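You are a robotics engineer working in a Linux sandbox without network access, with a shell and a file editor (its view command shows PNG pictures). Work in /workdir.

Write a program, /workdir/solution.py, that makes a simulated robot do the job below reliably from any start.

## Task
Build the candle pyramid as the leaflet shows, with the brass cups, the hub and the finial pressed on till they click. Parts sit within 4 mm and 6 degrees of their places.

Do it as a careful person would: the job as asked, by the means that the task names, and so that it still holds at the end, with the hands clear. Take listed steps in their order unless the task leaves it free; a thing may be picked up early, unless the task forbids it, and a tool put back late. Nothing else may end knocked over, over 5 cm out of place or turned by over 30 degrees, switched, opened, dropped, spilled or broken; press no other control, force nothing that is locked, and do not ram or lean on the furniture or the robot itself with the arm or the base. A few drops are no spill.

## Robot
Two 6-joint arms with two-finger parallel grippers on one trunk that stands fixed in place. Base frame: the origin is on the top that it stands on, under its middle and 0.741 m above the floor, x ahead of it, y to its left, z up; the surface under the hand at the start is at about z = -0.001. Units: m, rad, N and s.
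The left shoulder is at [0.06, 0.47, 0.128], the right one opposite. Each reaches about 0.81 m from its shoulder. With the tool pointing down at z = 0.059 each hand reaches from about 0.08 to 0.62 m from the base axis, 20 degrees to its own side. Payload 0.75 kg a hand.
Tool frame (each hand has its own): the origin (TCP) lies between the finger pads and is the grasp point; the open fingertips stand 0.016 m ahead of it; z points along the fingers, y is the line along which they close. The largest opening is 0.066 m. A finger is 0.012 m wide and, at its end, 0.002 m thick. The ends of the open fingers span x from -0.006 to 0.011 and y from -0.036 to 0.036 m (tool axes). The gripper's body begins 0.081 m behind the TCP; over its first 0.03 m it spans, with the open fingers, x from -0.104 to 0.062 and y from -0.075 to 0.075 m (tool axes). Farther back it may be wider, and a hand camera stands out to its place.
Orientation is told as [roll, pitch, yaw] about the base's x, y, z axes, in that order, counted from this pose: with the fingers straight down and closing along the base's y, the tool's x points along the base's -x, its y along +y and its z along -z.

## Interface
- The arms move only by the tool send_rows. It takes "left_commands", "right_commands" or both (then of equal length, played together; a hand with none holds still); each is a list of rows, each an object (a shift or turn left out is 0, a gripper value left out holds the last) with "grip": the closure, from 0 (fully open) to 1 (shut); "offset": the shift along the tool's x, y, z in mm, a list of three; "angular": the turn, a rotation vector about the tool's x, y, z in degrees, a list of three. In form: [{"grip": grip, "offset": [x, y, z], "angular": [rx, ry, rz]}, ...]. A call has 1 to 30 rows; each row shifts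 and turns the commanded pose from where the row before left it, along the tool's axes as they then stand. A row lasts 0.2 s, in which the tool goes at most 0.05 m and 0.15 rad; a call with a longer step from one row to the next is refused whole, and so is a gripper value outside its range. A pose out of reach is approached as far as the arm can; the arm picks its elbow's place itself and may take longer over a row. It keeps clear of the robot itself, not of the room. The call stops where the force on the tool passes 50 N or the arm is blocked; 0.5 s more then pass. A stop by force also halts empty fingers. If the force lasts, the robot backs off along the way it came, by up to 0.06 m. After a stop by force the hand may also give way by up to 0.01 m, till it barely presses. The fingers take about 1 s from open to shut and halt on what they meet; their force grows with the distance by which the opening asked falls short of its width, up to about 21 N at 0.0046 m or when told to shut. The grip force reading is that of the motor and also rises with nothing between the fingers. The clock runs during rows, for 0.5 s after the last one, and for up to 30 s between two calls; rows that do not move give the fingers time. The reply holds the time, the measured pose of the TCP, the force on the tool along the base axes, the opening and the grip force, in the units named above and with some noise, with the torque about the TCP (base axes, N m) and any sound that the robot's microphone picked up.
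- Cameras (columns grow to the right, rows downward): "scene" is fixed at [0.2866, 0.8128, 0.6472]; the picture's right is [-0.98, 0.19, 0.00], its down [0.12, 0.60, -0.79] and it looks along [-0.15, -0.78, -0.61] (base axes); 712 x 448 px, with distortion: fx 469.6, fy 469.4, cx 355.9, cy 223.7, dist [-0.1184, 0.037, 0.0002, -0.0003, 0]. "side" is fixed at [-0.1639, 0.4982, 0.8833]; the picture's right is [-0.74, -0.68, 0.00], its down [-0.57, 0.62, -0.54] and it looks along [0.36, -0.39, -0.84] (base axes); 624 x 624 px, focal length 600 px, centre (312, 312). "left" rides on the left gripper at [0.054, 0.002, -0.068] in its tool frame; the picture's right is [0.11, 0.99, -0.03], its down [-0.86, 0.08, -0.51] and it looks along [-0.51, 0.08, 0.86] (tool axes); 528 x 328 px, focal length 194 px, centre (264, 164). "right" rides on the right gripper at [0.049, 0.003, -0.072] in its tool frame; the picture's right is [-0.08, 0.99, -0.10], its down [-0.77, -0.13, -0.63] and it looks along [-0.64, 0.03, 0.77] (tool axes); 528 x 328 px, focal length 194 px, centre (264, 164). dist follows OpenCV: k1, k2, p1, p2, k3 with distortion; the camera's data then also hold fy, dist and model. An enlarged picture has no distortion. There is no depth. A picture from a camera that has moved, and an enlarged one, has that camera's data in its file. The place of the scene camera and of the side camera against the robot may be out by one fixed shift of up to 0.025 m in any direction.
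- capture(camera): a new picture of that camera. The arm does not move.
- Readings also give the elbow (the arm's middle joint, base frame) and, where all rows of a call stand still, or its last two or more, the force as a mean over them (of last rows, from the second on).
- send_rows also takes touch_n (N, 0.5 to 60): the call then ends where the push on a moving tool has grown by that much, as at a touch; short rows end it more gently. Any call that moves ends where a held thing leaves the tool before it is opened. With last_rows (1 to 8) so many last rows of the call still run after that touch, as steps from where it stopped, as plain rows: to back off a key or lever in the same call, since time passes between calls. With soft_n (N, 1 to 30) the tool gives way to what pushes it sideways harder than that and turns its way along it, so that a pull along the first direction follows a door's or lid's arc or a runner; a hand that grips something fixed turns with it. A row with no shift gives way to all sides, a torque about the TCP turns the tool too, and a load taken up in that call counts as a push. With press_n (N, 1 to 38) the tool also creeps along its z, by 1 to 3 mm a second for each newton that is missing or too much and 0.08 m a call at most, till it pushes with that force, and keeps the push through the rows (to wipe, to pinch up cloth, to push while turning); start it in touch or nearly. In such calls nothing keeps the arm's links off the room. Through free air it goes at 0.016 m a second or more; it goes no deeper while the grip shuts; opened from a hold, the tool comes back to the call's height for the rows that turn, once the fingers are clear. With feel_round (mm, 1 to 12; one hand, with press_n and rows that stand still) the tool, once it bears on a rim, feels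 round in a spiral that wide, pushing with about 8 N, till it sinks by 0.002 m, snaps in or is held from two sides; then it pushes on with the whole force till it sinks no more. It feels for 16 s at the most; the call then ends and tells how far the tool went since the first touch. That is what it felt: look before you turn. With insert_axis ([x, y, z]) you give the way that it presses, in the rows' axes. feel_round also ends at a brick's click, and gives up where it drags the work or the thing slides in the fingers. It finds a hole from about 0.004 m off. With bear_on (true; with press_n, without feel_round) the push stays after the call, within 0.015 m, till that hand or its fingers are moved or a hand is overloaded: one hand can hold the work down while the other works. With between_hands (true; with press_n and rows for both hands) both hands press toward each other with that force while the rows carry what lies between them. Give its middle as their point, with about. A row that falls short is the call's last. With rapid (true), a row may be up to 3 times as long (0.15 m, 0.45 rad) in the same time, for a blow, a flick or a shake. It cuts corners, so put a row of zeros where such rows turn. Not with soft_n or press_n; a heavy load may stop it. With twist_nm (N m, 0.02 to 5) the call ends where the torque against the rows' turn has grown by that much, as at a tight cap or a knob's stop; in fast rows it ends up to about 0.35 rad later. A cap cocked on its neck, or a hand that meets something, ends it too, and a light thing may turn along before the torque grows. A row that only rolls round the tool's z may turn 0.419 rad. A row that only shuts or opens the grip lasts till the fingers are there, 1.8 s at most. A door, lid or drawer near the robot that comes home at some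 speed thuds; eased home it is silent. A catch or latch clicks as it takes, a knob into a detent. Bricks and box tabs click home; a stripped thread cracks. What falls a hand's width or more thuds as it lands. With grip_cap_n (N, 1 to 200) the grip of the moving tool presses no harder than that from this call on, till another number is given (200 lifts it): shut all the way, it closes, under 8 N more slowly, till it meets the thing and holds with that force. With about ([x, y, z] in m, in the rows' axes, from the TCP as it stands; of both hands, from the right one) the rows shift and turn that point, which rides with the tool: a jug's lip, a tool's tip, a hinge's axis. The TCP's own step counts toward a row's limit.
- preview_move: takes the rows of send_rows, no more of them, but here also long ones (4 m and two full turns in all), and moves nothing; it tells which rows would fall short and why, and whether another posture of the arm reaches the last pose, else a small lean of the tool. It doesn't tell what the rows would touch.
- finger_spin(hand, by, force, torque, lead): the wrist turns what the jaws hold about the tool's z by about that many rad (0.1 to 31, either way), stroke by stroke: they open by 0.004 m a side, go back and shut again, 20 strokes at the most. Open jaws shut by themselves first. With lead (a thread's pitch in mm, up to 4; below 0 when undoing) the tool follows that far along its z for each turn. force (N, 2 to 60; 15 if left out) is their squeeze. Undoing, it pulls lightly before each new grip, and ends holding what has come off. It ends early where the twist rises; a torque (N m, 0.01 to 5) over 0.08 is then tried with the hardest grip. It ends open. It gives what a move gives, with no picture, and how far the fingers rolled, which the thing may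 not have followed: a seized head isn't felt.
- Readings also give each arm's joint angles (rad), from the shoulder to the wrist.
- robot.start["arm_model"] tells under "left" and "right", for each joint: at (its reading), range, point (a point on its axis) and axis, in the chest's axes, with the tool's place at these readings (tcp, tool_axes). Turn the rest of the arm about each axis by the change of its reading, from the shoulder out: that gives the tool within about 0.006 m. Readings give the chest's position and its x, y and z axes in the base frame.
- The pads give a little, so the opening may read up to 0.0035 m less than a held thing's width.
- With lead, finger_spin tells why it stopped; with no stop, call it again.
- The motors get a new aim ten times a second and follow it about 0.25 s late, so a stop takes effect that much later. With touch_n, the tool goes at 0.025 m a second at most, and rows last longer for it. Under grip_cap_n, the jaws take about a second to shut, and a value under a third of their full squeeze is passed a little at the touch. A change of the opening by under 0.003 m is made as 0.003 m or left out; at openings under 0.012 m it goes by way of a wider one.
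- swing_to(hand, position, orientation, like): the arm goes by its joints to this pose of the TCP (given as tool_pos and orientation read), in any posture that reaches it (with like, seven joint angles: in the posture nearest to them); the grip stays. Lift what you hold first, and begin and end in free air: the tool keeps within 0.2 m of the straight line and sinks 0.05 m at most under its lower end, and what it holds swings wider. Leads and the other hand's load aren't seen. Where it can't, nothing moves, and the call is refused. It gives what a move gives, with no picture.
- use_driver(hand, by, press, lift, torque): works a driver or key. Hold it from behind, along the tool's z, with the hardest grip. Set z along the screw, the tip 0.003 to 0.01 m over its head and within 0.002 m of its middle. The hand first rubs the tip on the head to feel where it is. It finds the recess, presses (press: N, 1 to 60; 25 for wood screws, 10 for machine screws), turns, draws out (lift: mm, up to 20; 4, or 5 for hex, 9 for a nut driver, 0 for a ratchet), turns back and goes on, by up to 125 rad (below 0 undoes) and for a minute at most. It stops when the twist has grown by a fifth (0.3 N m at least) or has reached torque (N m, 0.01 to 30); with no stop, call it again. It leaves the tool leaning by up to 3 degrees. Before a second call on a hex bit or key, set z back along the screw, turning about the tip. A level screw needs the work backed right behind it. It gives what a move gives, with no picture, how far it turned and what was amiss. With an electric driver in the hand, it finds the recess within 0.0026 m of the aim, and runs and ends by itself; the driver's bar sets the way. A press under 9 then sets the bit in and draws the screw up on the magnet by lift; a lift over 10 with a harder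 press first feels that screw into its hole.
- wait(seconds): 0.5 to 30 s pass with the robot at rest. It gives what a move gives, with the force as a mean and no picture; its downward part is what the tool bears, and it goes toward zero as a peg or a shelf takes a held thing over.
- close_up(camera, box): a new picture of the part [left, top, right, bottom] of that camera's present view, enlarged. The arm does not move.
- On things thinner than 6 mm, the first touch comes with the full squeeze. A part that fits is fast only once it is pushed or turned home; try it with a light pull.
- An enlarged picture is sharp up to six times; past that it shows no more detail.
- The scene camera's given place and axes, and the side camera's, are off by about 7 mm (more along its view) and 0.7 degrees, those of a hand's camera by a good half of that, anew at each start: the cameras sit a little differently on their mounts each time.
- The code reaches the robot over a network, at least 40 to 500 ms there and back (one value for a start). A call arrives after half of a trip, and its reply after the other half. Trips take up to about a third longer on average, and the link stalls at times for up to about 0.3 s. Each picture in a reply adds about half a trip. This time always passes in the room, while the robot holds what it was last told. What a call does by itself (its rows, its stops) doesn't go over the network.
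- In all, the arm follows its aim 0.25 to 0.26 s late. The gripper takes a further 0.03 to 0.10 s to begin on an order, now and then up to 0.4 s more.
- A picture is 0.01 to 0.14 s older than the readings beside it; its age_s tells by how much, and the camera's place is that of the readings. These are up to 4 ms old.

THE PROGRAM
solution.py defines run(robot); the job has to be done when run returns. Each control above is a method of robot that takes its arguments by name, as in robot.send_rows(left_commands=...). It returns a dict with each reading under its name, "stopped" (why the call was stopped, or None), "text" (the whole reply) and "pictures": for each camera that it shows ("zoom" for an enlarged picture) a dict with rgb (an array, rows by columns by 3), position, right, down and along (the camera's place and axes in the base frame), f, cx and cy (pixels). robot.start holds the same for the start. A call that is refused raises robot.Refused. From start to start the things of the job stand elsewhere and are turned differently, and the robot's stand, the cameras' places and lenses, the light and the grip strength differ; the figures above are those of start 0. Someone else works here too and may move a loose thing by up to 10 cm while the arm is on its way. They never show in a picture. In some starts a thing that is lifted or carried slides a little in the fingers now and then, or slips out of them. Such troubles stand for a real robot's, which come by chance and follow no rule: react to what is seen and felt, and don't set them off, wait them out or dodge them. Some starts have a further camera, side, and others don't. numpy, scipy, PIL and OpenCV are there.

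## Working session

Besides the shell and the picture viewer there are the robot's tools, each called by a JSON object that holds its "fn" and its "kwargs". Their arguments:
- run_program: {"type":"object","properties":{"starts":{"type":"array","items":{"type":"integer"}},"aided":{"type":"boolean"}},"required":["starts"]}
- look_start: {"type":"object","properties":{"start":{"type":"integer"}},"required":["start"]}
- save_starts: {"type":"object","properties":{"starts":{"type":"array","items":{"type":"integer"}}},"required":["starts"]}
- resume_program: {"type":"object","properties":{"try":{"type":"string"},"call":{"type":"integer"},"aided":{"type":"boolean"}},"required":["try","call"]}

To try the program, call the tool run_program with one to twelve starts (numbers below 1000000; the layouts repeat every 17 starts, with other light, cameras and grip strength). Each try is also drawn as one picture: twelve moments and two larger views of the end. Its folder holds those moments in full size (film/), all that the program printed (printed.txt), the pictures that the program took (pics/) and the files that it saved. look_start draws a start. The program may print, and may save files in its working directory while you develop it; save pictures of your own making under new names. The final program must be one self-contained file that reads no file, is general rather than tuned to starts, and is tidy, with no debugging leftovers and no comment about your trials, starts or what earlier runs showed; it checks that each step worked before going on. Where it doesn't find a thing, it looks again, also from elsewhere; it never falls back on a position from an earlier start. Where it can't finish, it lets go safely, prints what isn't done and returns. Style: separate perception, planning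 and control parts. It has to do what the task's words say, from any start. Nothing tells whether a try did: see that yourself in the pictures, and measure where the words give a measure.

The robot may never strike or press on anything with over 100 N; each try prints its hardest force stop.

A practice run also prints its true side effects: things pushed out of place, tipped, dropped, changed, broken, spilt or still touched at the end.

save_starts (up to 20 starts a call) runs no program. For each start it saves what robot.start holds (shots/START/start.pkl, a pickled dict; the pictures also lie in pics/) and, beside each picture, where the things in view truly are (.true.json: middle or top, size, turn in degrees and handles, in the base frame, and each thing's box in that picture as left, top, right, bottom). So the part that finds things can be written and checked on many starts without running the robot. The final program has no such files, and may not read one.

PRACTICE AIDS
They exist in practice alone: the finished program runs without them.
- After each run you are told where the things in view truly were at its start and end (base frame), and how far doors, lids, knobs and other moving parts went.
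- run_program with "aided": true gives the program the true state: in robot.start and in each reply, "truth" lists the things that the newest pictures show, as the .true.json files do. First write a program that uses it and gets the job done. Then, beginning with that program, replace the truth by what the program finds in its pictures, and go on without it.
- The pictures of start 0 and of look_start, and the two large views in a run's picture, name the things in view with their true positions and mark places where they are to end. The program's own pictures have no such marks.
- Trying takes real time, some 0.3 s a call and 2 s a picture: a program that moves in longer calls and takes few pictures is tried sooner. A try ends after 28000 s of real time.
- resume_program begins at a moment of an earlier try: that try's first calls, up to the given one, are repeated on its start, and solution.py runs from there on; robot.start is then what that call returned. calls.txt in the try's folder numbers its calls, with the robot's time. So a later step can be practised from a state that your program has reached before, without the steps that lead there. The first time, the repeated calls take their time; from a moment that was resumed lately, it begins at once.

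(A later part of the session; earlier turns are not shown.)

```bash
cd /workdir && ls && wc -l src/*.py && cat mk.sh && ls dev
```

```text
dev
mk.sh
pics
runs
shots
solution.py
src
start0
view
  150 src/a_geometry.py
  173 src/b_solids.py
  143 src/c_kit.py
   78 src/d_body.py
  191 src/e_belief.py
  210 src/f_pictures.py
  187 src/g_finding.py
  256 src/h_planning.py
  166 src/i_control.py
  144 src/j_job.py
  179 src/k_build.py
 1877 total
#!/bin/bash
# mk.sh final | mk.sh [extra dev files]
cd /workdir
if [ "$1" = final ]; then cat src/*.py > solution.py; else cat src/*.py dev/tail.py $(ls dev/tail2.py 2>/dev/null) "$@" > solution.py; fi
python -c "import ast;ast.parse(open('solution.py').read())"; wc -l solution.py
an2.py
an3.py
an4.py
cal0.py
calfit.py
carm.py
col.py
colt.py
dbg.sh
exp1.py
exp2.py
exp3.py
exp4.py
exp5.py
exp6.py
exp7.py
fit0.py
fit_005_start2.pkl
fit_006_start0.pkl
fit_006_start3.pkl
fric.py
hand.py
kin.py
leaf.py
lib.py
mkcal.py
new.py
old
pf1.py
pf2.py
pfit.py
pl.py
prof.py
rect.py
res.py
scenes
sheet.py
sub.py
sv.py
t.py
t2.py
t3.py
t4.py
t5.py
t6.py
t7.py
t8.py
tail.py
tail2.py
```

```bash
cd /workdir && cat src/a_geometry.py src/b_solids.py src/c_kit.py
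```

```text
"""Builds the candle pyramid.

The hand cameras match models of the parts to their pictures. From these sightings the
program calibrates both arms and keeps a map of all things. One arm carries a part while
the other looks on from the side.

Lengths are millimetres of the kit at its nominal size, with the table top at z = 0; the
size of the robot in these units is one of the calibrated values. Poses are 4 x 4 matrices.
"""
import itertools
import math
from collections import namedtuple
from contextlib import suppress
from dataclasses import dataclass
from functools import cached_property, partial

import cv2
import numpy as np
from scipy.spatial import ConvexHull
from scipy.spatial.transform import Rotation

DEG = math.pi / 180
UP = np.array([0.0, 0.0, 1.0])
norm = np.linalg.norm
dice = np.random.default_rng(0)


# ======================================================================================
# Geometry. A twist is a small motion: three shifts, then a rotation vector.
# ======================================================================================

def skew(v):
    return np.array([[0, -v[2], v[1]], [v[2], 0, -v[0]], [-v[1], v[0], 0]], float)


def turn(vector):
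    result, angle = np.eye(4), norm(vector)
    if angle > 1e-12:
        k = skew(vector) / angle
        result[:3, :3] += math.sin(angle) * k + (1 - math.cos(angle)) * k @ k
    return result


def turn_about(axis, angle):
    """The turn, or stack of turns, about the axis with this index."""
    result = np.zeros(np.shape(angle) + (4, 4))
    i, j = (axis + 1) % 3, (axis + 2) % 3
    result[..., axis, axis] = result[..., 3, 3] = 1
    result[..., i, i] = result[..., j, j] = np.cos(angle)
    result[..., j, i] = np.sin(angle)
    result[..., i, j] = -result[..., j, i]
    return result


turn_x, turn_y, turn_z = (partial(turn_about, axis) for axis in range(3))


def spins(count):
    return turn_z(np.arange(count) * 2 * math.pi / count)


def shift(x, y, z):
    return np.array([[1, 0, 0, x], [0, 1, 0, y], [0, 0, 1, z], [0, 0, 0, 1.0]])


def rise(z):
    return shift(0, 0, z)


def nudge(twist):
    result = turn(twist[3:])
    result[:3, 3] = twist[:3]
    return result


def twist_of(pose):
    r = pose[:3, :3]
    axis = np.array([r[2, 1] - r[1, 2], r[0, 2] - r[2, 0], r[1, 0] - r[0, 1]]) / 2
    sine, cosine = norm(axis), (r[0, 0] + r[1, 1] + r[2, 2] - 1) / 2
    if cosine < -0.99:
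        axis = Rotation.from_matrix(r).as_rotvec()
    elif sine > 1e-12:
        axis *= math.atan2(sine, cosine) / sine
    return np.concatenate([pose[:3, 3], axis])


def inverse(pose):
    return np.linalg.inv(pose)


def apply(pose, points):
    """Moves points by a pose; a stack of poses gives a stack of point sets."""
    if pose.ndim == 2:
        return points @ pose[:3, :3].T + pose[:3, 3]
    return points @ pose[..., :3, :3].swapaxes(-1, -2) + pose[..., None, :3, 3]


def adjoint(pose):
    """Carries a twist from the pose's own frame into the outer frame."""
    result = np.zeros((6, 6))
    result[:3, :3] = result[3:, 3:] = pose[:3, :3]
    result[:3, 3:] = skew(pose[:3, 3]) @ pose[:3, :3]
    return result


def doubt(mm, degrees, frame=np.eye(4)):
    """The covariance of a twist with these deviations along and about the frame's axes."""
    root = adjoint(frame) * np.r_[np.ones(3) * mm, np.ones(3) * degrees * DEG]
    return root @ root.T


def unit(v):
    return v / (norm(v, axis=-1, keepdims=True) + 1e-12)


def angle_between(a, b):
    return math.acos(min(1.0, max(-1.0, float(unit(a) @ unit(b)))))


def turn_onto(a, b):
    """The shortest turn that brings direction a onto direction b."""
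    return turn(unit(skew(a) @ b + [1e-9, 0, 0]) * angle_between(a, b))


def spread(a, b, step):
    """Evenly spaced points between a and b, without the ends."""
    count = max(1, int(round(norm(np.subtract(b, a)) / step)))
    return np.asarray(a) + np.outer((np.arange(count) + 0.5) / count, np.subtract(b, a))


def lattice(*axes):
    return np.stack(np.meshgrid(*axes, indexing="ij"), -1).reshape(-1, len(axes)).astype(float)


def first_in_cells(points, size):
    cells = np.floor(points / size).astype(np.int64) @ np.array([1, 1 << 16, 1 << 32])
    return np.sort(np.unique(cells, return_index=True)[1])


def thinned(points, size):
    return points[first_in_cells(points, size)]


def scattered(points, count):
    """A few of the points, far apart from each other."""
    chosen, gaps = [], norm(points - points.mean(0), axis=1) + 1e6
    for _ in range(count):
        chosen.append(points[gaps.argmax()])
        gaps = np.minimum(gaps, norm(points - chosen[-1], axis=1))
    return np.array(chosen)


# ======================================================================================
# Solids. An edge sample is a row of point, tangent and the normals of the two faces that
# meet there.
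# ======================================================================================

def ring_samples(centre, radius, first, second, step):
    count = max(12, int(2 * math.pi * radius / step))
    angles = np.arange(count) * 2 * math.pi / count
    out = np.stack([np.cos(angles), np.sin(angles), np.zeros(count)], 1)
    return np.hstack([centre + radius * out, np.cross(UP, out),
                      first[0] * out + first[1] * UP, second[0] * out + second[1] * UP])


def line_samples(a, b, first, second, step):
    points = spread(a, b, step)
    return np.hstack([points, np.tile(np.r_[unit(b - a), first, second], (len(points), 1))])


class Turned:
    """A round solid, given by its (radius, height) profile from the bottom up."""

    def __init__(self, profile, step=1.0):
        self.profile = np.array([(0, profile[0][1]), *profile, (0, profile[-1][1])], float)
        self.run = np.diff(self.profile, axis=0)
        normals = unit(self.run[:, ::-1] * [1, -1])
        self.edges = np.vstack([np.zeros((0, 12))] + [
            ring_samples(z * UP, r, below, above, step)
            for (r, z), below, above in zip(self.profile[1:], normals, normals[1:])
            if r > 1 and below @ above < 0.85])
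        self.flank = np.array([(*point, *n) for a, b, n in zip(self.profile, self.profile[1:], normals)
                               if n[0] > 0.2 for point in spread(a, b, step)])

    def outline(self, eye):
        x, y, height = eye
        r, z, out, climb = self.flank.T
        cosine = (r - climb / out * (height - z)) / (math.hypot(x, y) + 1e-9)
        r, z, out, climb, cosine = (np.tile(v[abs(cosine) < 1], 2) for v in (r, z, out, climb, cosine))
        angles = math.atan2(y, x) + np.arccos(cosine) * np.repeat([1, -1], len(r) // 2)
        c, s = np.cos(angles), np.sin(angles)
        sides = np.stack([r * c, r * s, z, -climb * c, -climb * s, out,
                          out * c, out * s, climb, out * c, out * s, climb], 1)
        return np.vstack([self.edges, sides])

    def hides(self, points, eye, margin):
        tall = self.run[:, 1] > 1e-6
        (r0, z0), (dr, dz) = self.profile[:-1][tall].T, self.run[tall].T
        ray = eye - points
        climb = np.where(abs(ray[:, 2:]) < 1e-6, 1e-6, ray[:, 2:])
        enter, leave = (z0 - margin - points[:, 2:]) / climb, (z0 + dz + margin - points[:, 2:]) / climb
        low, high = np.maximum(np.minimum(enter, leave), 0), np.minimum(np.maximum(enter, leave), 1)
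        radius, growth = r0 + margin + dr / dz * (points[:, 2:] - z0), dr / dz * climb
        a = (ray[:, :2] ** 2).sum(1)[:, None] - growth ** 2
        b = (ray[:, :2] * points[:, :2]).sum(1)[:, None] - radius * growth
        c = (points[:, :2] ** 2).sum(1)[:, None] - radius ** 2
        nearest = np.clip(-b / np.maximum(a, 1e-9), low, high)
        inside = np.minimum.reduce([(a * t + 2 * b) * t + c for t in (low, high, nearest)]) < 0
        return (inside & (low < high)).any(1)

    def distance(self, points):
        r, z = np.hypot(points[:, 0], points[:, 1]), points[:, 2]
        dr, dz = r[:, None] - self.profile[:-1, 0], z[:, None] - self.profile[:-1, 1]
        t = np.clip((dr * self.run[:, 0] + dz * self.run[:, 1]) / ((self.run ** 2).sum(1) + 1e-9), 0, 1)
        gap = np.sqrt(((dr - t * self.run[:, 0]) ** 2 + (dz - t * self.run[:, 1]) ** 2).min(1))
        inside = r < np.interp(z, self.profile[1:-1, 1], self.profile[1:-1, 0], -1, -1)
        return np.where(inside, -gap, gap)

    def skin(self, step):
        levels = [self.profile[1:-1]] + [spread(a, a + run, step) for a, run in zip(self.profile, self.run)
                                         if norm(run) > step]
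        return np.vstack([ring_samples(z * UP, r, (0, 0), (0, 0), step)[:, :3]
                          for r, z in np.vstack(levels)])


class Block:
    """A convex solid, given by its corners."""

    def __init__(self, corners, step=1.0):
        self.corners = np.array(corners, float)
        hull = ConvexHull(self.corners)
        self.triangles = self.corners[hull.simplices]
        self.faces = np.unique(hull.equations.round(5), axis=0)
        normals = hull.equations[:, :3]
        self.lines = [(*self.corners[np.delete(hull.simplices[i], k)], normals[i], normals[j])
                      for i, others in enumerate(hull.neighbors) for k, j in enumerate(others)
                      if j > i and normals[i] @ normals[j] < 0.9999]
        self.edges = np.vstack([line_samples(*line, step) for line in self.lines])

    def outline(self, eye):
        return self.edges

    def hides(self, points, eye, margin):
        height = points @ self.faces[:, :3].T + self.faces[:, 3] - margin
        slope = (eye - points) @ self.faces[:, :3].T
        slope[abs(slope) < 1e-9] = 1e-9
        crossing = -height / slope
        return np.where(slope < 0, crossing, 0).max(1, initial=0) < np.where(slope > 0, crossing, 1).min(1, initial=1)

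    def distance(self, points):
        return (points @ self.faces[:, :3].T + self.faces[:, 3]).max(1)

    def skin(self, step):
        rims = [spread(a, b, step) for a, b, _, _ in self.lines]
        faces = [spread(a, end, step) for a, b, c in self.triangles for end in spread(b, c, step)]
        return np.vstack([self.corners, thinned(np.vstack(rims + faces), step)])


def box(xs, ys, zs, step=1.0):
    return Block(lattice(xs, ys, zs), step)


def round_hole(x, y, z, radius, facing=1):
    return ring_samples(np.array([x, y, z], float), radius, (0, facing), (-1, 0), 0.8)


def square_hole(pose, half):
    corners = apply(pose, np.array([(1, 1, 0), (-1, 1, 0), (-1, -1, 0), (1, -1, 0)]) * float(half))
    return np.vstack([line_samples(a, b, UP, unit(pose[:3, 3] - (a + b) / 2), 0.8)[1:-1]
                      for a, b in zip(corners, np.roll(corners, -1, 0))])


RIM, CREASE, HOLE = range(3)


class Shape:
    """Solids and hole mouths that move as one. `bulk` takes up room but is not looked for."""

    def __init__(self, solids, holes=(), bulk=(), grain=5.0):
        self.solids, self.volumes, self.grain = solids, [*solids, *bulk], grain
        self.holes = np.vstack([np.zeros((0, 12)), *holes])
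        self.skin = np.vstack([solid.skin(grain) for solid in self.volumes])
        self.centre = (self.skin.min(0) + self.skin.max(0)) / 2
        self.extent = self.skin.max(0) - self.centre
        self.radius = norm(self.skin - self.centre, axis=1).max()

    def distance(self, points):
        return np.minimum.reduce([solid.distance(points) for solid in self.volumes])

    def hides(self, points, eye, margin):
        """Which of the points the shape hides from the eye."""
        hidden = np.zeros(len(points), bool)
        ray, offset = eye - points, self.centre - points
        t = np.clip((ray * offset).sum(1) / (ray ** 2).sum(1), 0, 1)
        near = np.flatnonzero(norm(offset - t[:, None] * ray, axis=1) < self.radius + margin + 1)
        if len(near):
            for solid in self.solids:
                hidden[near] |= solid.hides(points[near], eye, margin)
        return hidden

    def edges(self, eye, spacing):
        """The edges seen from the eye, no denser than the angle `spacing`.

        Gives their points, the normals of their planes of sight and their sorts.
        """
        rows = np.vstack([solid.outline(eye) for solid in self.solids] + [self.holes])
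        sight = unit(eye - rows[:, :3])
        first, second = (sight * rows[:, 6:9]).sum(1), (sight * rows[:, 9:]).sum(1)
        sharp = (rows[:, 6:9] * rows[:, 9:]).sum(1) < 0.85
        sorts = np.where(np.minimum(first, second) > 1e-4, CREASE, RIM)
        sorts[len(rows) - len(self.holes):] = HOLE
        normals = np.cross(sight, rows[:, 3:6])
        seen = np.where(sorts == HOLE, first > 0.15, np.maximum(first, second) > -1e-4)
        seen &= (sorts != CREASE) | (sharp & (np.minimum(first, second) > 0.12))
        keep = np.flatnonzero(seen & (norm(normals, axis=1) > 0.1))
        keep = keep[first_in_cells(rows[keep, :3], spacing * norm(eye - self.centre) / 2)]
        keep = keep[~self.hides(rows[keep, :3] + 0.3 * sight[keep], eye, -0.04)]
        keep = keep[np.argsort(sorts[keep] == CREASE, kind="stable")]
        keep = keep[first_in_cells(sight[keep], spacing)]
        return rows[keep, :3], unit(normals[keep]), sorts[keep]


Body = namedtuple("Body", "owner shape pose")


# ======================================================================================
# The kit. A part's frame lies at the end that goes into its seat, with z up as built.
# ======================================================================================

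WARM, RED, GREY, WHITE = range(4)
ROUND = 24
TRAY_HEIGHT = 17.5
BASE_HEIGHT, PIN_TOP, SHAFT_TOP, PILLAR_TOP, PEG = 16, 64, 145, 139, 12
HUB_HEIGHT, HUB_TOP, CUP_TOP = 18, 36, 27
PILLAR_HOLES = [(-60, 0), (60, 0)]
CUP_HOLES = list(itertools.product((-56.2, 56.2), repeat=2))
VANE_HOLES = spins(6) @ shift(18, 0, HUB_HEIGHT)

Pinch = namedtuple("Pinch", "x z width cost", defaults=[0.0])


@dataclass(eq=False)
class Kind:
    """One sort of thing. The fingers pinch it along its y axis."""
    name: str
    colour: int
    shape: Shape
    count: int = 1
    symmetry: int = ROUND
    pinches: tuple = ()
    stowed: tuple = ()
    reversible: bool = False
    clicks: bool = False

    @cached_property
    def filling(self):
        """Points all through the solids."""
        points = self.shape.centre + self.shape.extent * dice.uniform(-1, 1, (20000, 3))
        return points[np.any([solid.distance(points) < -0.8 for solid in self.shape.solids], 0)]

    @cached_property
    def rests(self):
        """The poses in which it stays put on level ground."""
        skin = self.shape.skin - self.filling.mean(0)
        faces, wobbles = ConvexHull(skin).equations, (spins(12) @ turn_y(12 * DEG))[:, :3, 2]
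        found = []
        for down, height in zip(faces[:, :3], -faces[:, 3]):
            stands = (faces @ np.r_[height * down, 1]).max() < 1e-6
            if stands and (skin @ apply(turn_onto(UP, down), wobbles).T).max(0).min() > height:
                if self.symmetry > 2:
                    down = np.array([math.hypot(*down[:2]), 0, down[2]])
                if all(angle_between(down, other) > 12 * DEG for other in found):
                    found.append(down)
        tips = [turn_onto(down, -UP) for down in found]
        return [rise(-apply(tip, self.shape.skin)[:, 2].min()) @ tip for tip in tips]

    @cached_property
    def poses(self):
        """The ways it may be met with, short of a shift and turn on the table."""
        loose = [rise(ground) @ rest for ground in (0, TRAY_HEIGHT) for rest in self.rests] if self.pinches else []
        return [*self.stowed, *loose]


def vane_shape():
    peg = Block([(x * half, y * half, z) for half, z in ((2, 0), (3, 1.5), (3, PEG)) for x in (-1, 1) for y in (-1, 1)])
    blade = np.array([(x, y * half, z) for x, half in ((32, 8.3), (80, 21), (92, 16))
                      for y in (-1, 1) for z in (-1.5, 1.5)])
    return Shape([peg, box((-4.6, 34.2), (-5, 5), (PEG, 24.8)), Block(apply(rise(18.3) @ turn_x(30 * DEG), blade))])


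def pillar_shape():
    half = [(3.7, 0), (5, 2), (5, PEG), (8, PEG), (8, 24), (6.2, 28.5), (8, 33), (8, 51), (7, 59)]
    return Shape([Turned([*half, (8, PILLAR_TOP / 2), *[(r, PILLAR_TOP - z) for r, z in half[::-1]]])])


def base_shape():
    corners = apply(spins(8) @ turn_z(22.5 * DEG), np.array([(113.65, 0, 0), (113.65, 0, BASE_HEIGHT)]))
    holes = [round_hole(*at, BASE_HEIGHT, 5.3) for at in PILLAR_HOLES]
    holes += [round_hole(*at, BASE_HEIGHT, 4.3) for at in CUP_HOLES]
    pin = Turned([(2.5, BASE_HEIGHT), (2.5, PIN_TOP - 1), (1.5, PIN_TOP)])
    return Shape([Block(corners.reshape(-1, 3), 1.5), pin], holes, grain=12)


BASE = Kind("base", WARM, base_shape(), symmetry=2, stowed=(rise(0),))
TURNTABLE = Kind(
    "turntable", WARM,
    Shape([Turned([(42, 0), (42, 7), (41, 8), (8, 8), (8, 60), (6, 64), (3, 64), (3, 144), (2, SHAFT_TOP)])],
          bulk=[Turned([(39, 8), (39, 20), (31, 44)])], grain=8),
    pinches=(Pinch(0, 100, 6), Pinch(0, 122, 6, 0.3), Pinch(0, 78, 6, 0.3)))
PILLAR = Kind(
    "pillar", WARM, pillar_shape(), count=2, reversible=True, stowed=(rise(5.5),),
    pinches=(Pinch(0, 122, 16), Pinch(0, 98, 16, 0.3), Pinch(0, 70, 16, 1.0)))
BEAM = Kind(
    "beam", WARM,
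    Shape([box((-73, 73), (-11, 11), (0, PEG))],
          [round_hole(x, 0, z, radius + wider, facing) for x, radius in ((-60, 5.25), (0, 4), (60, 5.25))
           for z, wider, facing in ((PEG, 0, 1), (0, 1.5, -1))]),
    symmetry=2, stowed=(rise(9) @ turn_y(7 * DEG), rise(16) @ turn_y(13 * DEG)),
    pinches=(Pinch(0, 8.5, 22), Pinch(22, 8.5, 22, 0.6), Pinch(-22, 8.5, 22, 0.6)))
CUP = Kind(
    "cup", WARM,
    Shape([Turned([(2.9, 0), (4, 1.5), (4, 9), (11, 9), (15, 12), (15, 13), (9.85, 13), (9.85, CUP_TOP)], 0.7)],
          [round_hole(0, 0, CUP_TOP, 8.5)]),
    count=4, clicks=True, stowed=(rise(9.4),), pinches=(Pinch(0, 23, 19.7), Pinch(0, 24.5, 19.7, 0.4), Pinch(0, 12.5, 30, 1.2)))
CANDLE = Kind(
    "candle", RED, Shape([Turned([(5.8, 0), (7, 2), (7, 58), (2, 68.5)])], bulk=[Turned([(1, 68.5), (1, 75.5)])]),
    count=4, stowed=(rise(4.9),), pinches=(Pinch(0, 52, 14), Pinch(0, 38, 14, 0.4)))
HUB = Kind(
    "hub", WARM,
    Shape([Turned([(27, 0), (27, HUB_HEIGHT), (3, HUB_HEIGHT), (3, HUB_TOP - 1), (2.3, HUB_TOP)])],
          [square_hole(pose, 3.2) for pose in VANE_HOLES] + [round_hole(0, 0, 0, 3.3, -1)]),
    symmetry=6, clicks=True, pinches=(Pinch(0, 11, 54), Pinch(0, 13, 54, 0.3)))
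VANE = Kind(
    "vane", WARM, vane_shape(), count=6, symmetry=1, stowed=(rise(22.8) @ turn_y(4 * DEG),),
    pinches=(Pinch(14, 20.5, 10), Pinch(21, 20.5, 10, 0.2), Pinch(17, 22.5, 10, 0.5)))
FINIAL = Kind(
    "finial", RED,
    Shape([Turned([(8.5, 0), (8.5, 16), (6.5, 20), (9, 27), (7.5, 34), (0.1, 47)], 0.7)], [round_hole(0, 0, 0, 4.5, -1)]),
    clicks=True, pinches=(Pinch(0, 27.5, 18),))
CANDLE_TRAY = Kind(
    "candle tray", GREY,
    Shape([box((-94.5, 194), (-114.3, 114.3), (0, 18.4), 3)],
          [round_hole(-62, y, 18.4, 4.85) for y in (-87, -29, 29, 87)], grain=25),
    symmetry=1, stowed=(rise(0),))
VANE_TRAY = Kind(
    "vane tray", GREY,
    Shape([box((-213, 76.5), (-115, 115), (0, 16.3), 3), box((-65, 65), (-27, 27), (16.3, 33.9), 3)], grain=25),
    symmetry=1, stowed=(rise(0),))

# The steps of the leaflet: which parts go where on which host, and how deep they slide in.
Step = namedtuple("Step", "kind host places depth")
STEPS = (
    Step(TURNTABLE, BASE, [rise(21.6)], PIN_TOP - 21.6),
    Step(PILLAR, BASE, [shift(*at, BASE_HEIGHT - PEG) for at in PILLAR_HOLES], PEG),
    Step(BEAM, BASE, [rise(BASE_HEIGHT + PILLAR_TOP - 2 * PEG)], 35.6),
    Step(CUP, BASE, [shift(*at, BASE_HEIGHT - 9) for at in CUP_HOLES], 9),
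    Step(CANDLE, CUP, [rise(13)], CUP_TOP - 13),
    Step(HUB, TURNTABLE, [rise(SHAFT_TOP - 14)], 14),
    Step(VANE, HUB, VANE_HOLES @ rise(-PEG), PEG),
    Step(FINIAL, HUB, [rise(HUB_TOP - 14)], 14))


def leaflet_kind(size):
    """The leaflet is an A3 sheet whatever the size of the kit."""
    sheet = box((0, 3), (-210 * size, 210 * size), (0, 297 * size), 4)
    return Kind("leaflet", WHITE, Shape([sheet], grain=25), symmetry=1, stowed=(rise(3) @ turn_y(30 * DEG),))
```

```bash
cd /workdir && cat src/h_planning.py
```

```text
# ======================================================================================
# Planning: free space, routes, places to look from, and grips.
# ======================================================================================

FAR, HOVER, REGRIP_COST = 40.0, 25.0, 2.5
JOINT_LEVERS = np.array([520, 520, 380, 240, 240, 110])
WALL = Shape([box((690, 900), (-900, 900), (0, 900), 200), box((560, 900), (-900, 900), (430, 900), 200)], grain=200)
REAR = Shape([box((-400, -10), (-300, 300), (0, 900), 200)], grain=200)
UNSEEN = Shape([box((0, 900), (-600, 600), (0, 170), 200), box((450, 900), (-600, 600), (0, 270), 200)], grain=200)


def parked(chain):
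    return chain.solve(shift(260, 400 * SIDES[chain.side], 290) @ FINGERS_DOWN)


def travel(a, b):
    """About how far the hand moves between two sets of joint angles."""
    return norm((b - a) * JOINT_LEVERS, axis=-1)


class Space:
    """What one arm, and the thing it holds, has to keep clear of."""

    def __init__(self, scene, chain, without=(), other_joints=None):
        self.chain = chain
        self.loads = [thing for thing in scene.things if thing.parent is chain and thing not in without]
        other = next(other for other in scene.chains if other is not chain)
        fixtures = (MAST, WALL, REAR) if scene.surveyed else (MAST, WALL, REAR, UNSEEN)
        bodies = scene.bodies(*without, *self.loads) + chain.stand() + other.stand()
        bodies += [Body(None, shape, np.eye(4)) for shape in fixtures]
        for joints in [other.joints] if other_joints is None else other_joints:
            bodies += other.bodies(joints, FULL_GAP)
        self.shapes = [body.shape for body in bodies]
        self.berths = np.array([25.0 * (body.owner is other) for body in bodies])
        self.into = inverse(np.array([body.pose for body in bodies]))
        self.centres = np.array([shape.centre for shape in self.shapes])[:, None]
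        self.extents = np.array([shape.extent for shape in self.shapes])[:, None]

    def clearance_of(self, shape, poses):
        points, slack = apply(poses, shape.skin), max(0.0, 0.4 * (shape.grain - 8))
        result = np.minimum(points[..., 2].min(1), FAR)
        outside = np.maximum(abs(apply(self.into, apply(poses, shape.centre[None])[:, 0]) - self.centres) - self.extents, 0)
        near = norm(outside, axis=2) < shape.radius + FAR + self.berths[:, None]
        for i in np.flatnonzero(near.any(1)):
            local = apply(self.into[i], points[near[i]])
            close = (abs(local - self.centres[i]) < self.extents[i] + FAR / 2 + self.berths[i] + slack).all(2)
            gaps = np.full(close.shape, FAR)
            gaps[close] = self.shapes[i].distance(local[close]) - self.berths[i] - slack
            result[near[i]] = np.minimum(result[near[i]], gaps.min(1))
        return result

    def clearance(self, joints, gap):
        """The room left round the arm and its load, for each set of joint angles."""
        bodies = self.chain.bodies(joints, gap)[:-1]
        bodies += [Body(load, load.kind.shape, self.chain.tool(joints) @ load.value) for load in self.loads]
        return np.minimum.reduce([self.clearance_of(shape, poses) for _, shape, poses in bodies])

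    def passable(self, a, b, margin):
        path = np.linspace(a, b, int(travel(a, b) / 14) + 2)
        return all(self.clearance(part, self.chain.gap).min() > margin for part in (path[::5], path))

    def ladder(self, joints):
        """Ever higher poses above this one, as far as the way up is free."""
        rungs = [joints]
        margin = min(5.0, self.clearance(joints[None], self.chain.gap)[0] - 2)
        for step in (15, 25, 30, 40, 40, 50, 50):
            higher = self.chain.solve(rise(step) @ self.chain.tool(rungs[-1]))
            if not in_range(higher):
                higher = rungs[-1] - np.eye(6)[1] * step / JOINT_LEVERS[1]
            if not (in_range(higher) and self.passable(rungs[-1], higher, margin)):
                break
            rungs.append(higher)
        return rungs

    def route(self, goal):
        """Joint angles that lead up, across and down to the goal, or None."""
        up, down = self.ladder(self.chain.joints), self.ladder(goal)
        room_up, room_down = (self.clearance(np.array(rungs), self.chain.gap) for rungs in (up, down))
        pairs = sorted(itertools.product(range(len(up)), range(len(down))), key=sum)
        for margin, detour in ((15, []), (7, []), (7, [parked(self.chain)])):
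            for i, j in pairs:
                across = [up[i], *detour, down[j]]
                if min(room_up[i], room_down[j]) > margin and all(self.passable(a, b, margin) for a, b in zip(across, across[1:])):
                    return up[:i] + across + down[:j][::-1]
        return None


def vantage_points(chain, target, distances, elevations, count=3000):
    """Random joint angles with which the hand's camera looks at the target."""
    azimuth, roll = dice.uniform(0, 2 * math.pi, (2, count))
    cameras = shift(*target) @ turn_z(azimuth) @ turn_y(-(90 + dice.uniform(*elevations, count)) * DEG)
    cameras[:, :3, 3] -= cameras[:, :3, 2] * dice.uniform(*distances, (count, 1))
    cameras = cameras @ turn_z(roll) @ turn_x(dice.uniform(-0.3, -0.1, count)) @ turn_y(dice.uniform(-0.3, 0.3, count))
    joints = chain.solve(cameras @ inverse(chain.camera.value))
    return joints[in_range(joints) & (abs(joints[:, 3]) < 1.7)]


def calibration_views(scene, chain, base):
    """Looks at the base, those first whose outcome is least sure."""
    joints = vantage_points(chain, base.centre(), (250, 400), (40, 88))[:120]
    joints = joints[Space(scene, chain).clearance(joints, FULL_GAP) > 16]

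    def surprise(angles):
        slope = base.jacobian_in(View(chain, {chain: (angles, FULL_GAP)}, chain.lens))
        return np.linalg.slogdet(doubt(0.4, 0.2) + slope @ scene.belief.covariance @ slope.T)[1]

    return sorted(joints, key=surprise, reverse=True)


def clear_views(space, points, screens, posture, distance, elevation, unlike=()):
    """Looks at the points from about this distance and elevation, the clearest first.

    `unlike` holds eye positions whose line of sight should not be repeated.
    """
    chain, target = space.chain, points.mean(0)
    joints = np.vstack([chain.joints, vantage_points(chain, target, (0.7 * distance, 1.7 * distance), (10, 88))])
    sight = (chain.tool(joints) @ chain.camera.value)[:, :3, 3] - target
    costs = ((np.arcsin(unit(sight)[:, 2]) / DEG - elevation) / 25) ** 2 + (np.log(norm(sight, axis=1) / distance) / 0.6) ** 2
    costs += travel(chain.joints, joints) / 1500
    for eye in unlike:
        costs += 2 * ramp(unit(sight) @ unit(eye - target), 0.6, 1)
    batches = np.array_split(costs.argsort(), len(costs) // 60 + 1)
    free = (i for batch in batches for i in batch[space.clearance(joints[batch], FULL_GAP) > 16])
    order = list(itertools.islice(free, 25))
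    for i in order:
        view = View(chain, {**posture, chain: (joints[i], FULL_GAP)}, chain.lens)
        costs[i] += 5 * (1 - view.shows(points, screens).mean())
    return joints[sorted(order, key=lambda i: costs[i])]


Grip = namedtuple("Grip", "chain pinch pose")
Stop = namedtuple("Stop", "pose lift seat")
Move = namedtuple("Move", "chain pinch hold stop spin")


def grips_of(kind, chain):
    """The ways to hold a part such that only the finger pads touch it."""
    for pinch, flip, pitch in itertools.product(kind.pinches, spins(1 if kind.symmetry > 2 else 2), range(-180, 180, 10)):
        pose = shift(pinch.x, 0, pinch.z) @ turn_y(pitch * DEG) @ flip @ FINGERS_DOWN @ shift(*-PINCH_POINT * chain.size)
        skin = apply(inverse(pose), kind.shape.skin) / chain.size
        beyond_pads = abs(skin[:, 1]) > pinch.width / 2 / chain.size + 0.5
        room = [finger.distance(skin[beyond_pads] - (0, sign * pinch.width / 2 / chain.size, 0)).min(initial=FAR)
                for sign, finger in FINGERS.items()]
        if min(room) > 0.5 and PALM.distance(skin).min() > 8:
            yield Grip(chain, pinch, pose)


def like_turns(kind):
    """The turns that leave a part the same to the fingers and to its seat."""
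    turns = spins(ROUND if kind.symmetry > 2 else kind.symmetry)
    return np.vstack([turns, turns @ rise(2 * kind.shape.centre[2]) @ FINGERS_DOWN]) if kind.reversible else turns


def open_gap(chain, pinch):
    return min(FULL_GAP, pinch.width / chain.size + 13)


def awkwardness(chain, tools, lifts):
    """A cost for working at these tool poses and straight above them; infinite where the arm cannot."""
    costs = 1.2 * np.arccos(np.clip(-tools[..., 2, 2], -1, 1)) ** 2 + 12 * tools[..., 2, 1] ** 2
    upright = (tools[..., 2, 2] < -0.3) & (abs(tools[..., 2, 1]) < 0.6)
    low = tools[upright]
    high = low.copy()
    high[:, 2, 3] += np.broadcast_to(lifts, upright.shape)[upright]
    joints = chain.solve(np.array([low, high]))
    tight = ramp(joints, JOINT_RANGE[0] + 0.35, JOINT_RANGE[0]) + ramp(joints, JOINT_RANGE[1] - 0.2, JOINT_RANGE[1])
    costs[upright] += np.where(in_range(joints).all(0), 0.8 * (tight.max(0) ** 2).sum(1), np.inf)
    return np.where(upright, costs, np.inf)


def cheapest_chain(costs, goals):
    """Stops and grips, by turns, from stop 0 to one of the goals, given the cost of each grip at each stop."""
    reached, trail, best, steps = np.r_[0, np.full(len(costs) - 1, np.inf)], [], np.inf, None
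    for _ in range(4):
        holding = reached[:, None] + costs
        arriving = holding.min(0) + costs + REGRIP_COST
        reached = arriving.min(1)
        trail.append((holding.argmin(0), arriving.argmin(1)))
        if reached[goals].min() < best:
            best, steps = reached[goals].min(), [goals[reached[goals].argmin()]]
            for source, grip in trail[::-1]:
                steps = [source[grip[steps[0]]], grip[steps[0]], *steps]
    return steps


def lay_bys(scene, thing):
    """Ways to set a part down on the bare table, near either arm and between them."""
    kind, places = thing.kind, lattice(range(60, 470, 15), range(-500, 500, 15), [8])
    bodies = scene.bodies(thing) + [Body(None, MAST, np.eye(4))] + [body for chain in scene.chains for body in chain.stand()]
    room = np.minimum.reduce([shape.distance(apply(inverse(pose), places)) for _, shape, pose in bodies])
    for wish in ((150, 0), (200, 200), (200, -200), (400, 400), (400, -400)):
        place = places[(np.minimum(room, kind.shape.radius + 35) - 0.2 * norm(places[:, :2] - wish, axis=1)).argmax()]
        for rest in kind.rests:
            rest = shift(*-apply(rest, kind.shape.centre)[:2], 0) @ rest
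            for spin in spins(1 if kind.symmetry > 2 and abs(rest[2, 2]) > 0.99 else 8):
                yield Stop(shift(*place[:2], 0) @ spin @ rest, HOVER, None)


def plan_move(scene, thing, goals):
    """The first move on the best way to bring a thing, held or not, to one of the goals; or None."""
    turns = like_turns(thing.kind)
    stops = [Stop(thing.pose(), HOVER, None), *goals, *lay_bys(scene, thing)]
    held = [Grip(thing.parent, thing.pinch, inverse(thing.value))] if thing.parent in scene.chains else []
    grips = held + [grip for chain in scene.chains for grip in grips_of(thing.kind, chain)]
    spaces = {chain: Space(scene, chain, [thing], other_joints=[]) for chain in scene.chains}
    poses, lifts = np.array([stop.pose @ turns for stop in stops]), np.array([[stop.lift] for stop in stops])
    costs = np.stack([awkwardness(grip.chain, poses @ grip.pose, lifts) + grip.pinch.cost / 2 for grip in grips], 1)
    if held:
        costs[0], costs[0, 0, 0] = np.inf, 0
    least, checked = costs.min(2), {(0, 0)} if held else set()
    while steps := cheapest_chain(least, np.arange(1, 1 + len(goals))):
        unchecked = {(steps[i + side], steps[i]) for i in range(1, len(steps), 2) for side in (-1, 1)} - checked
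        if not unchecked:
            grip, (take, leave) = grips[steps[1]], turns[costs[steps[:3:2], steps[1]].argmin(1)]
            return Move(grip.chain, grip.pinch, take @ grip.pose, stops[steps[2]], leave @ inverse(take))
        for s, g in unchecked:
            chain, pinch, pose = grips[g]
            usable = np.isfinite(costs[s, g])
            tools = np.vstack([rise(share * stops[s].lift) @ poses[s, usable] @ pose for share in (0, 0.5, 1)])
            room = spaces[chain].clearance(chain.solve(tools), open_gap(chain, pinch)).reshape(3, -1)
            costs[s, g, usable] += np.where(room.min(0) > 0.7, 2.5 * (ramp(room, 10, 0) ** 2).mean(0), np.inf)
            least[s, g] = costs[s, g].min()
        checked |= unchecked
    return None


class Seat(namedtuple("Seat", "host step index")):
    """Where a part belongs."""

    def pose(self):
        return self.host.pose() @ self.step.places[self.index]

    def stop(self):
        return Stop(self.pose(), self.step.depth + 14, self)

    def guides(self, scene):
        """The things that the part has to find on its way in."""
        return scene.of(TURNTABLE) + scene.of(PILLAR) if self.step.kind is BEAM else [self.host]

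    def gates(self, scene):
        """For each mouth or tip on the way in: the pose to head for, and the height above it where they meet."""
        pose = self.pose()
        if self.step.kind is not BEAM:
            return [(pose, self.step.depth)]
        shaft, *pegs = (apply(inverse(pose) @ guide.pose(), 2 * guide.kind.shape.centre * UP) for guide in self.guides(scene))
        (x, y, _), (run, side, _) = np.mean(pegs, 0), pegs[1] - pegs[0]
        spin = turn_z(math.atan(side / run))
        return [(pose @ shift(*shaft[:2], 0) @ spin, shaft[2]), (pose @ shift(x, y, 0) @ spin, PEG)]


def free_seats(scene, step):
    taken = [(part.seat.host, part.seat.index) for part in scene.of(step.kind) if part.seat]
    return [Seat(host, step, index) for host in scene.of(step.host) for index in range(len(step.places))
            if (host, index) not in taken]
```

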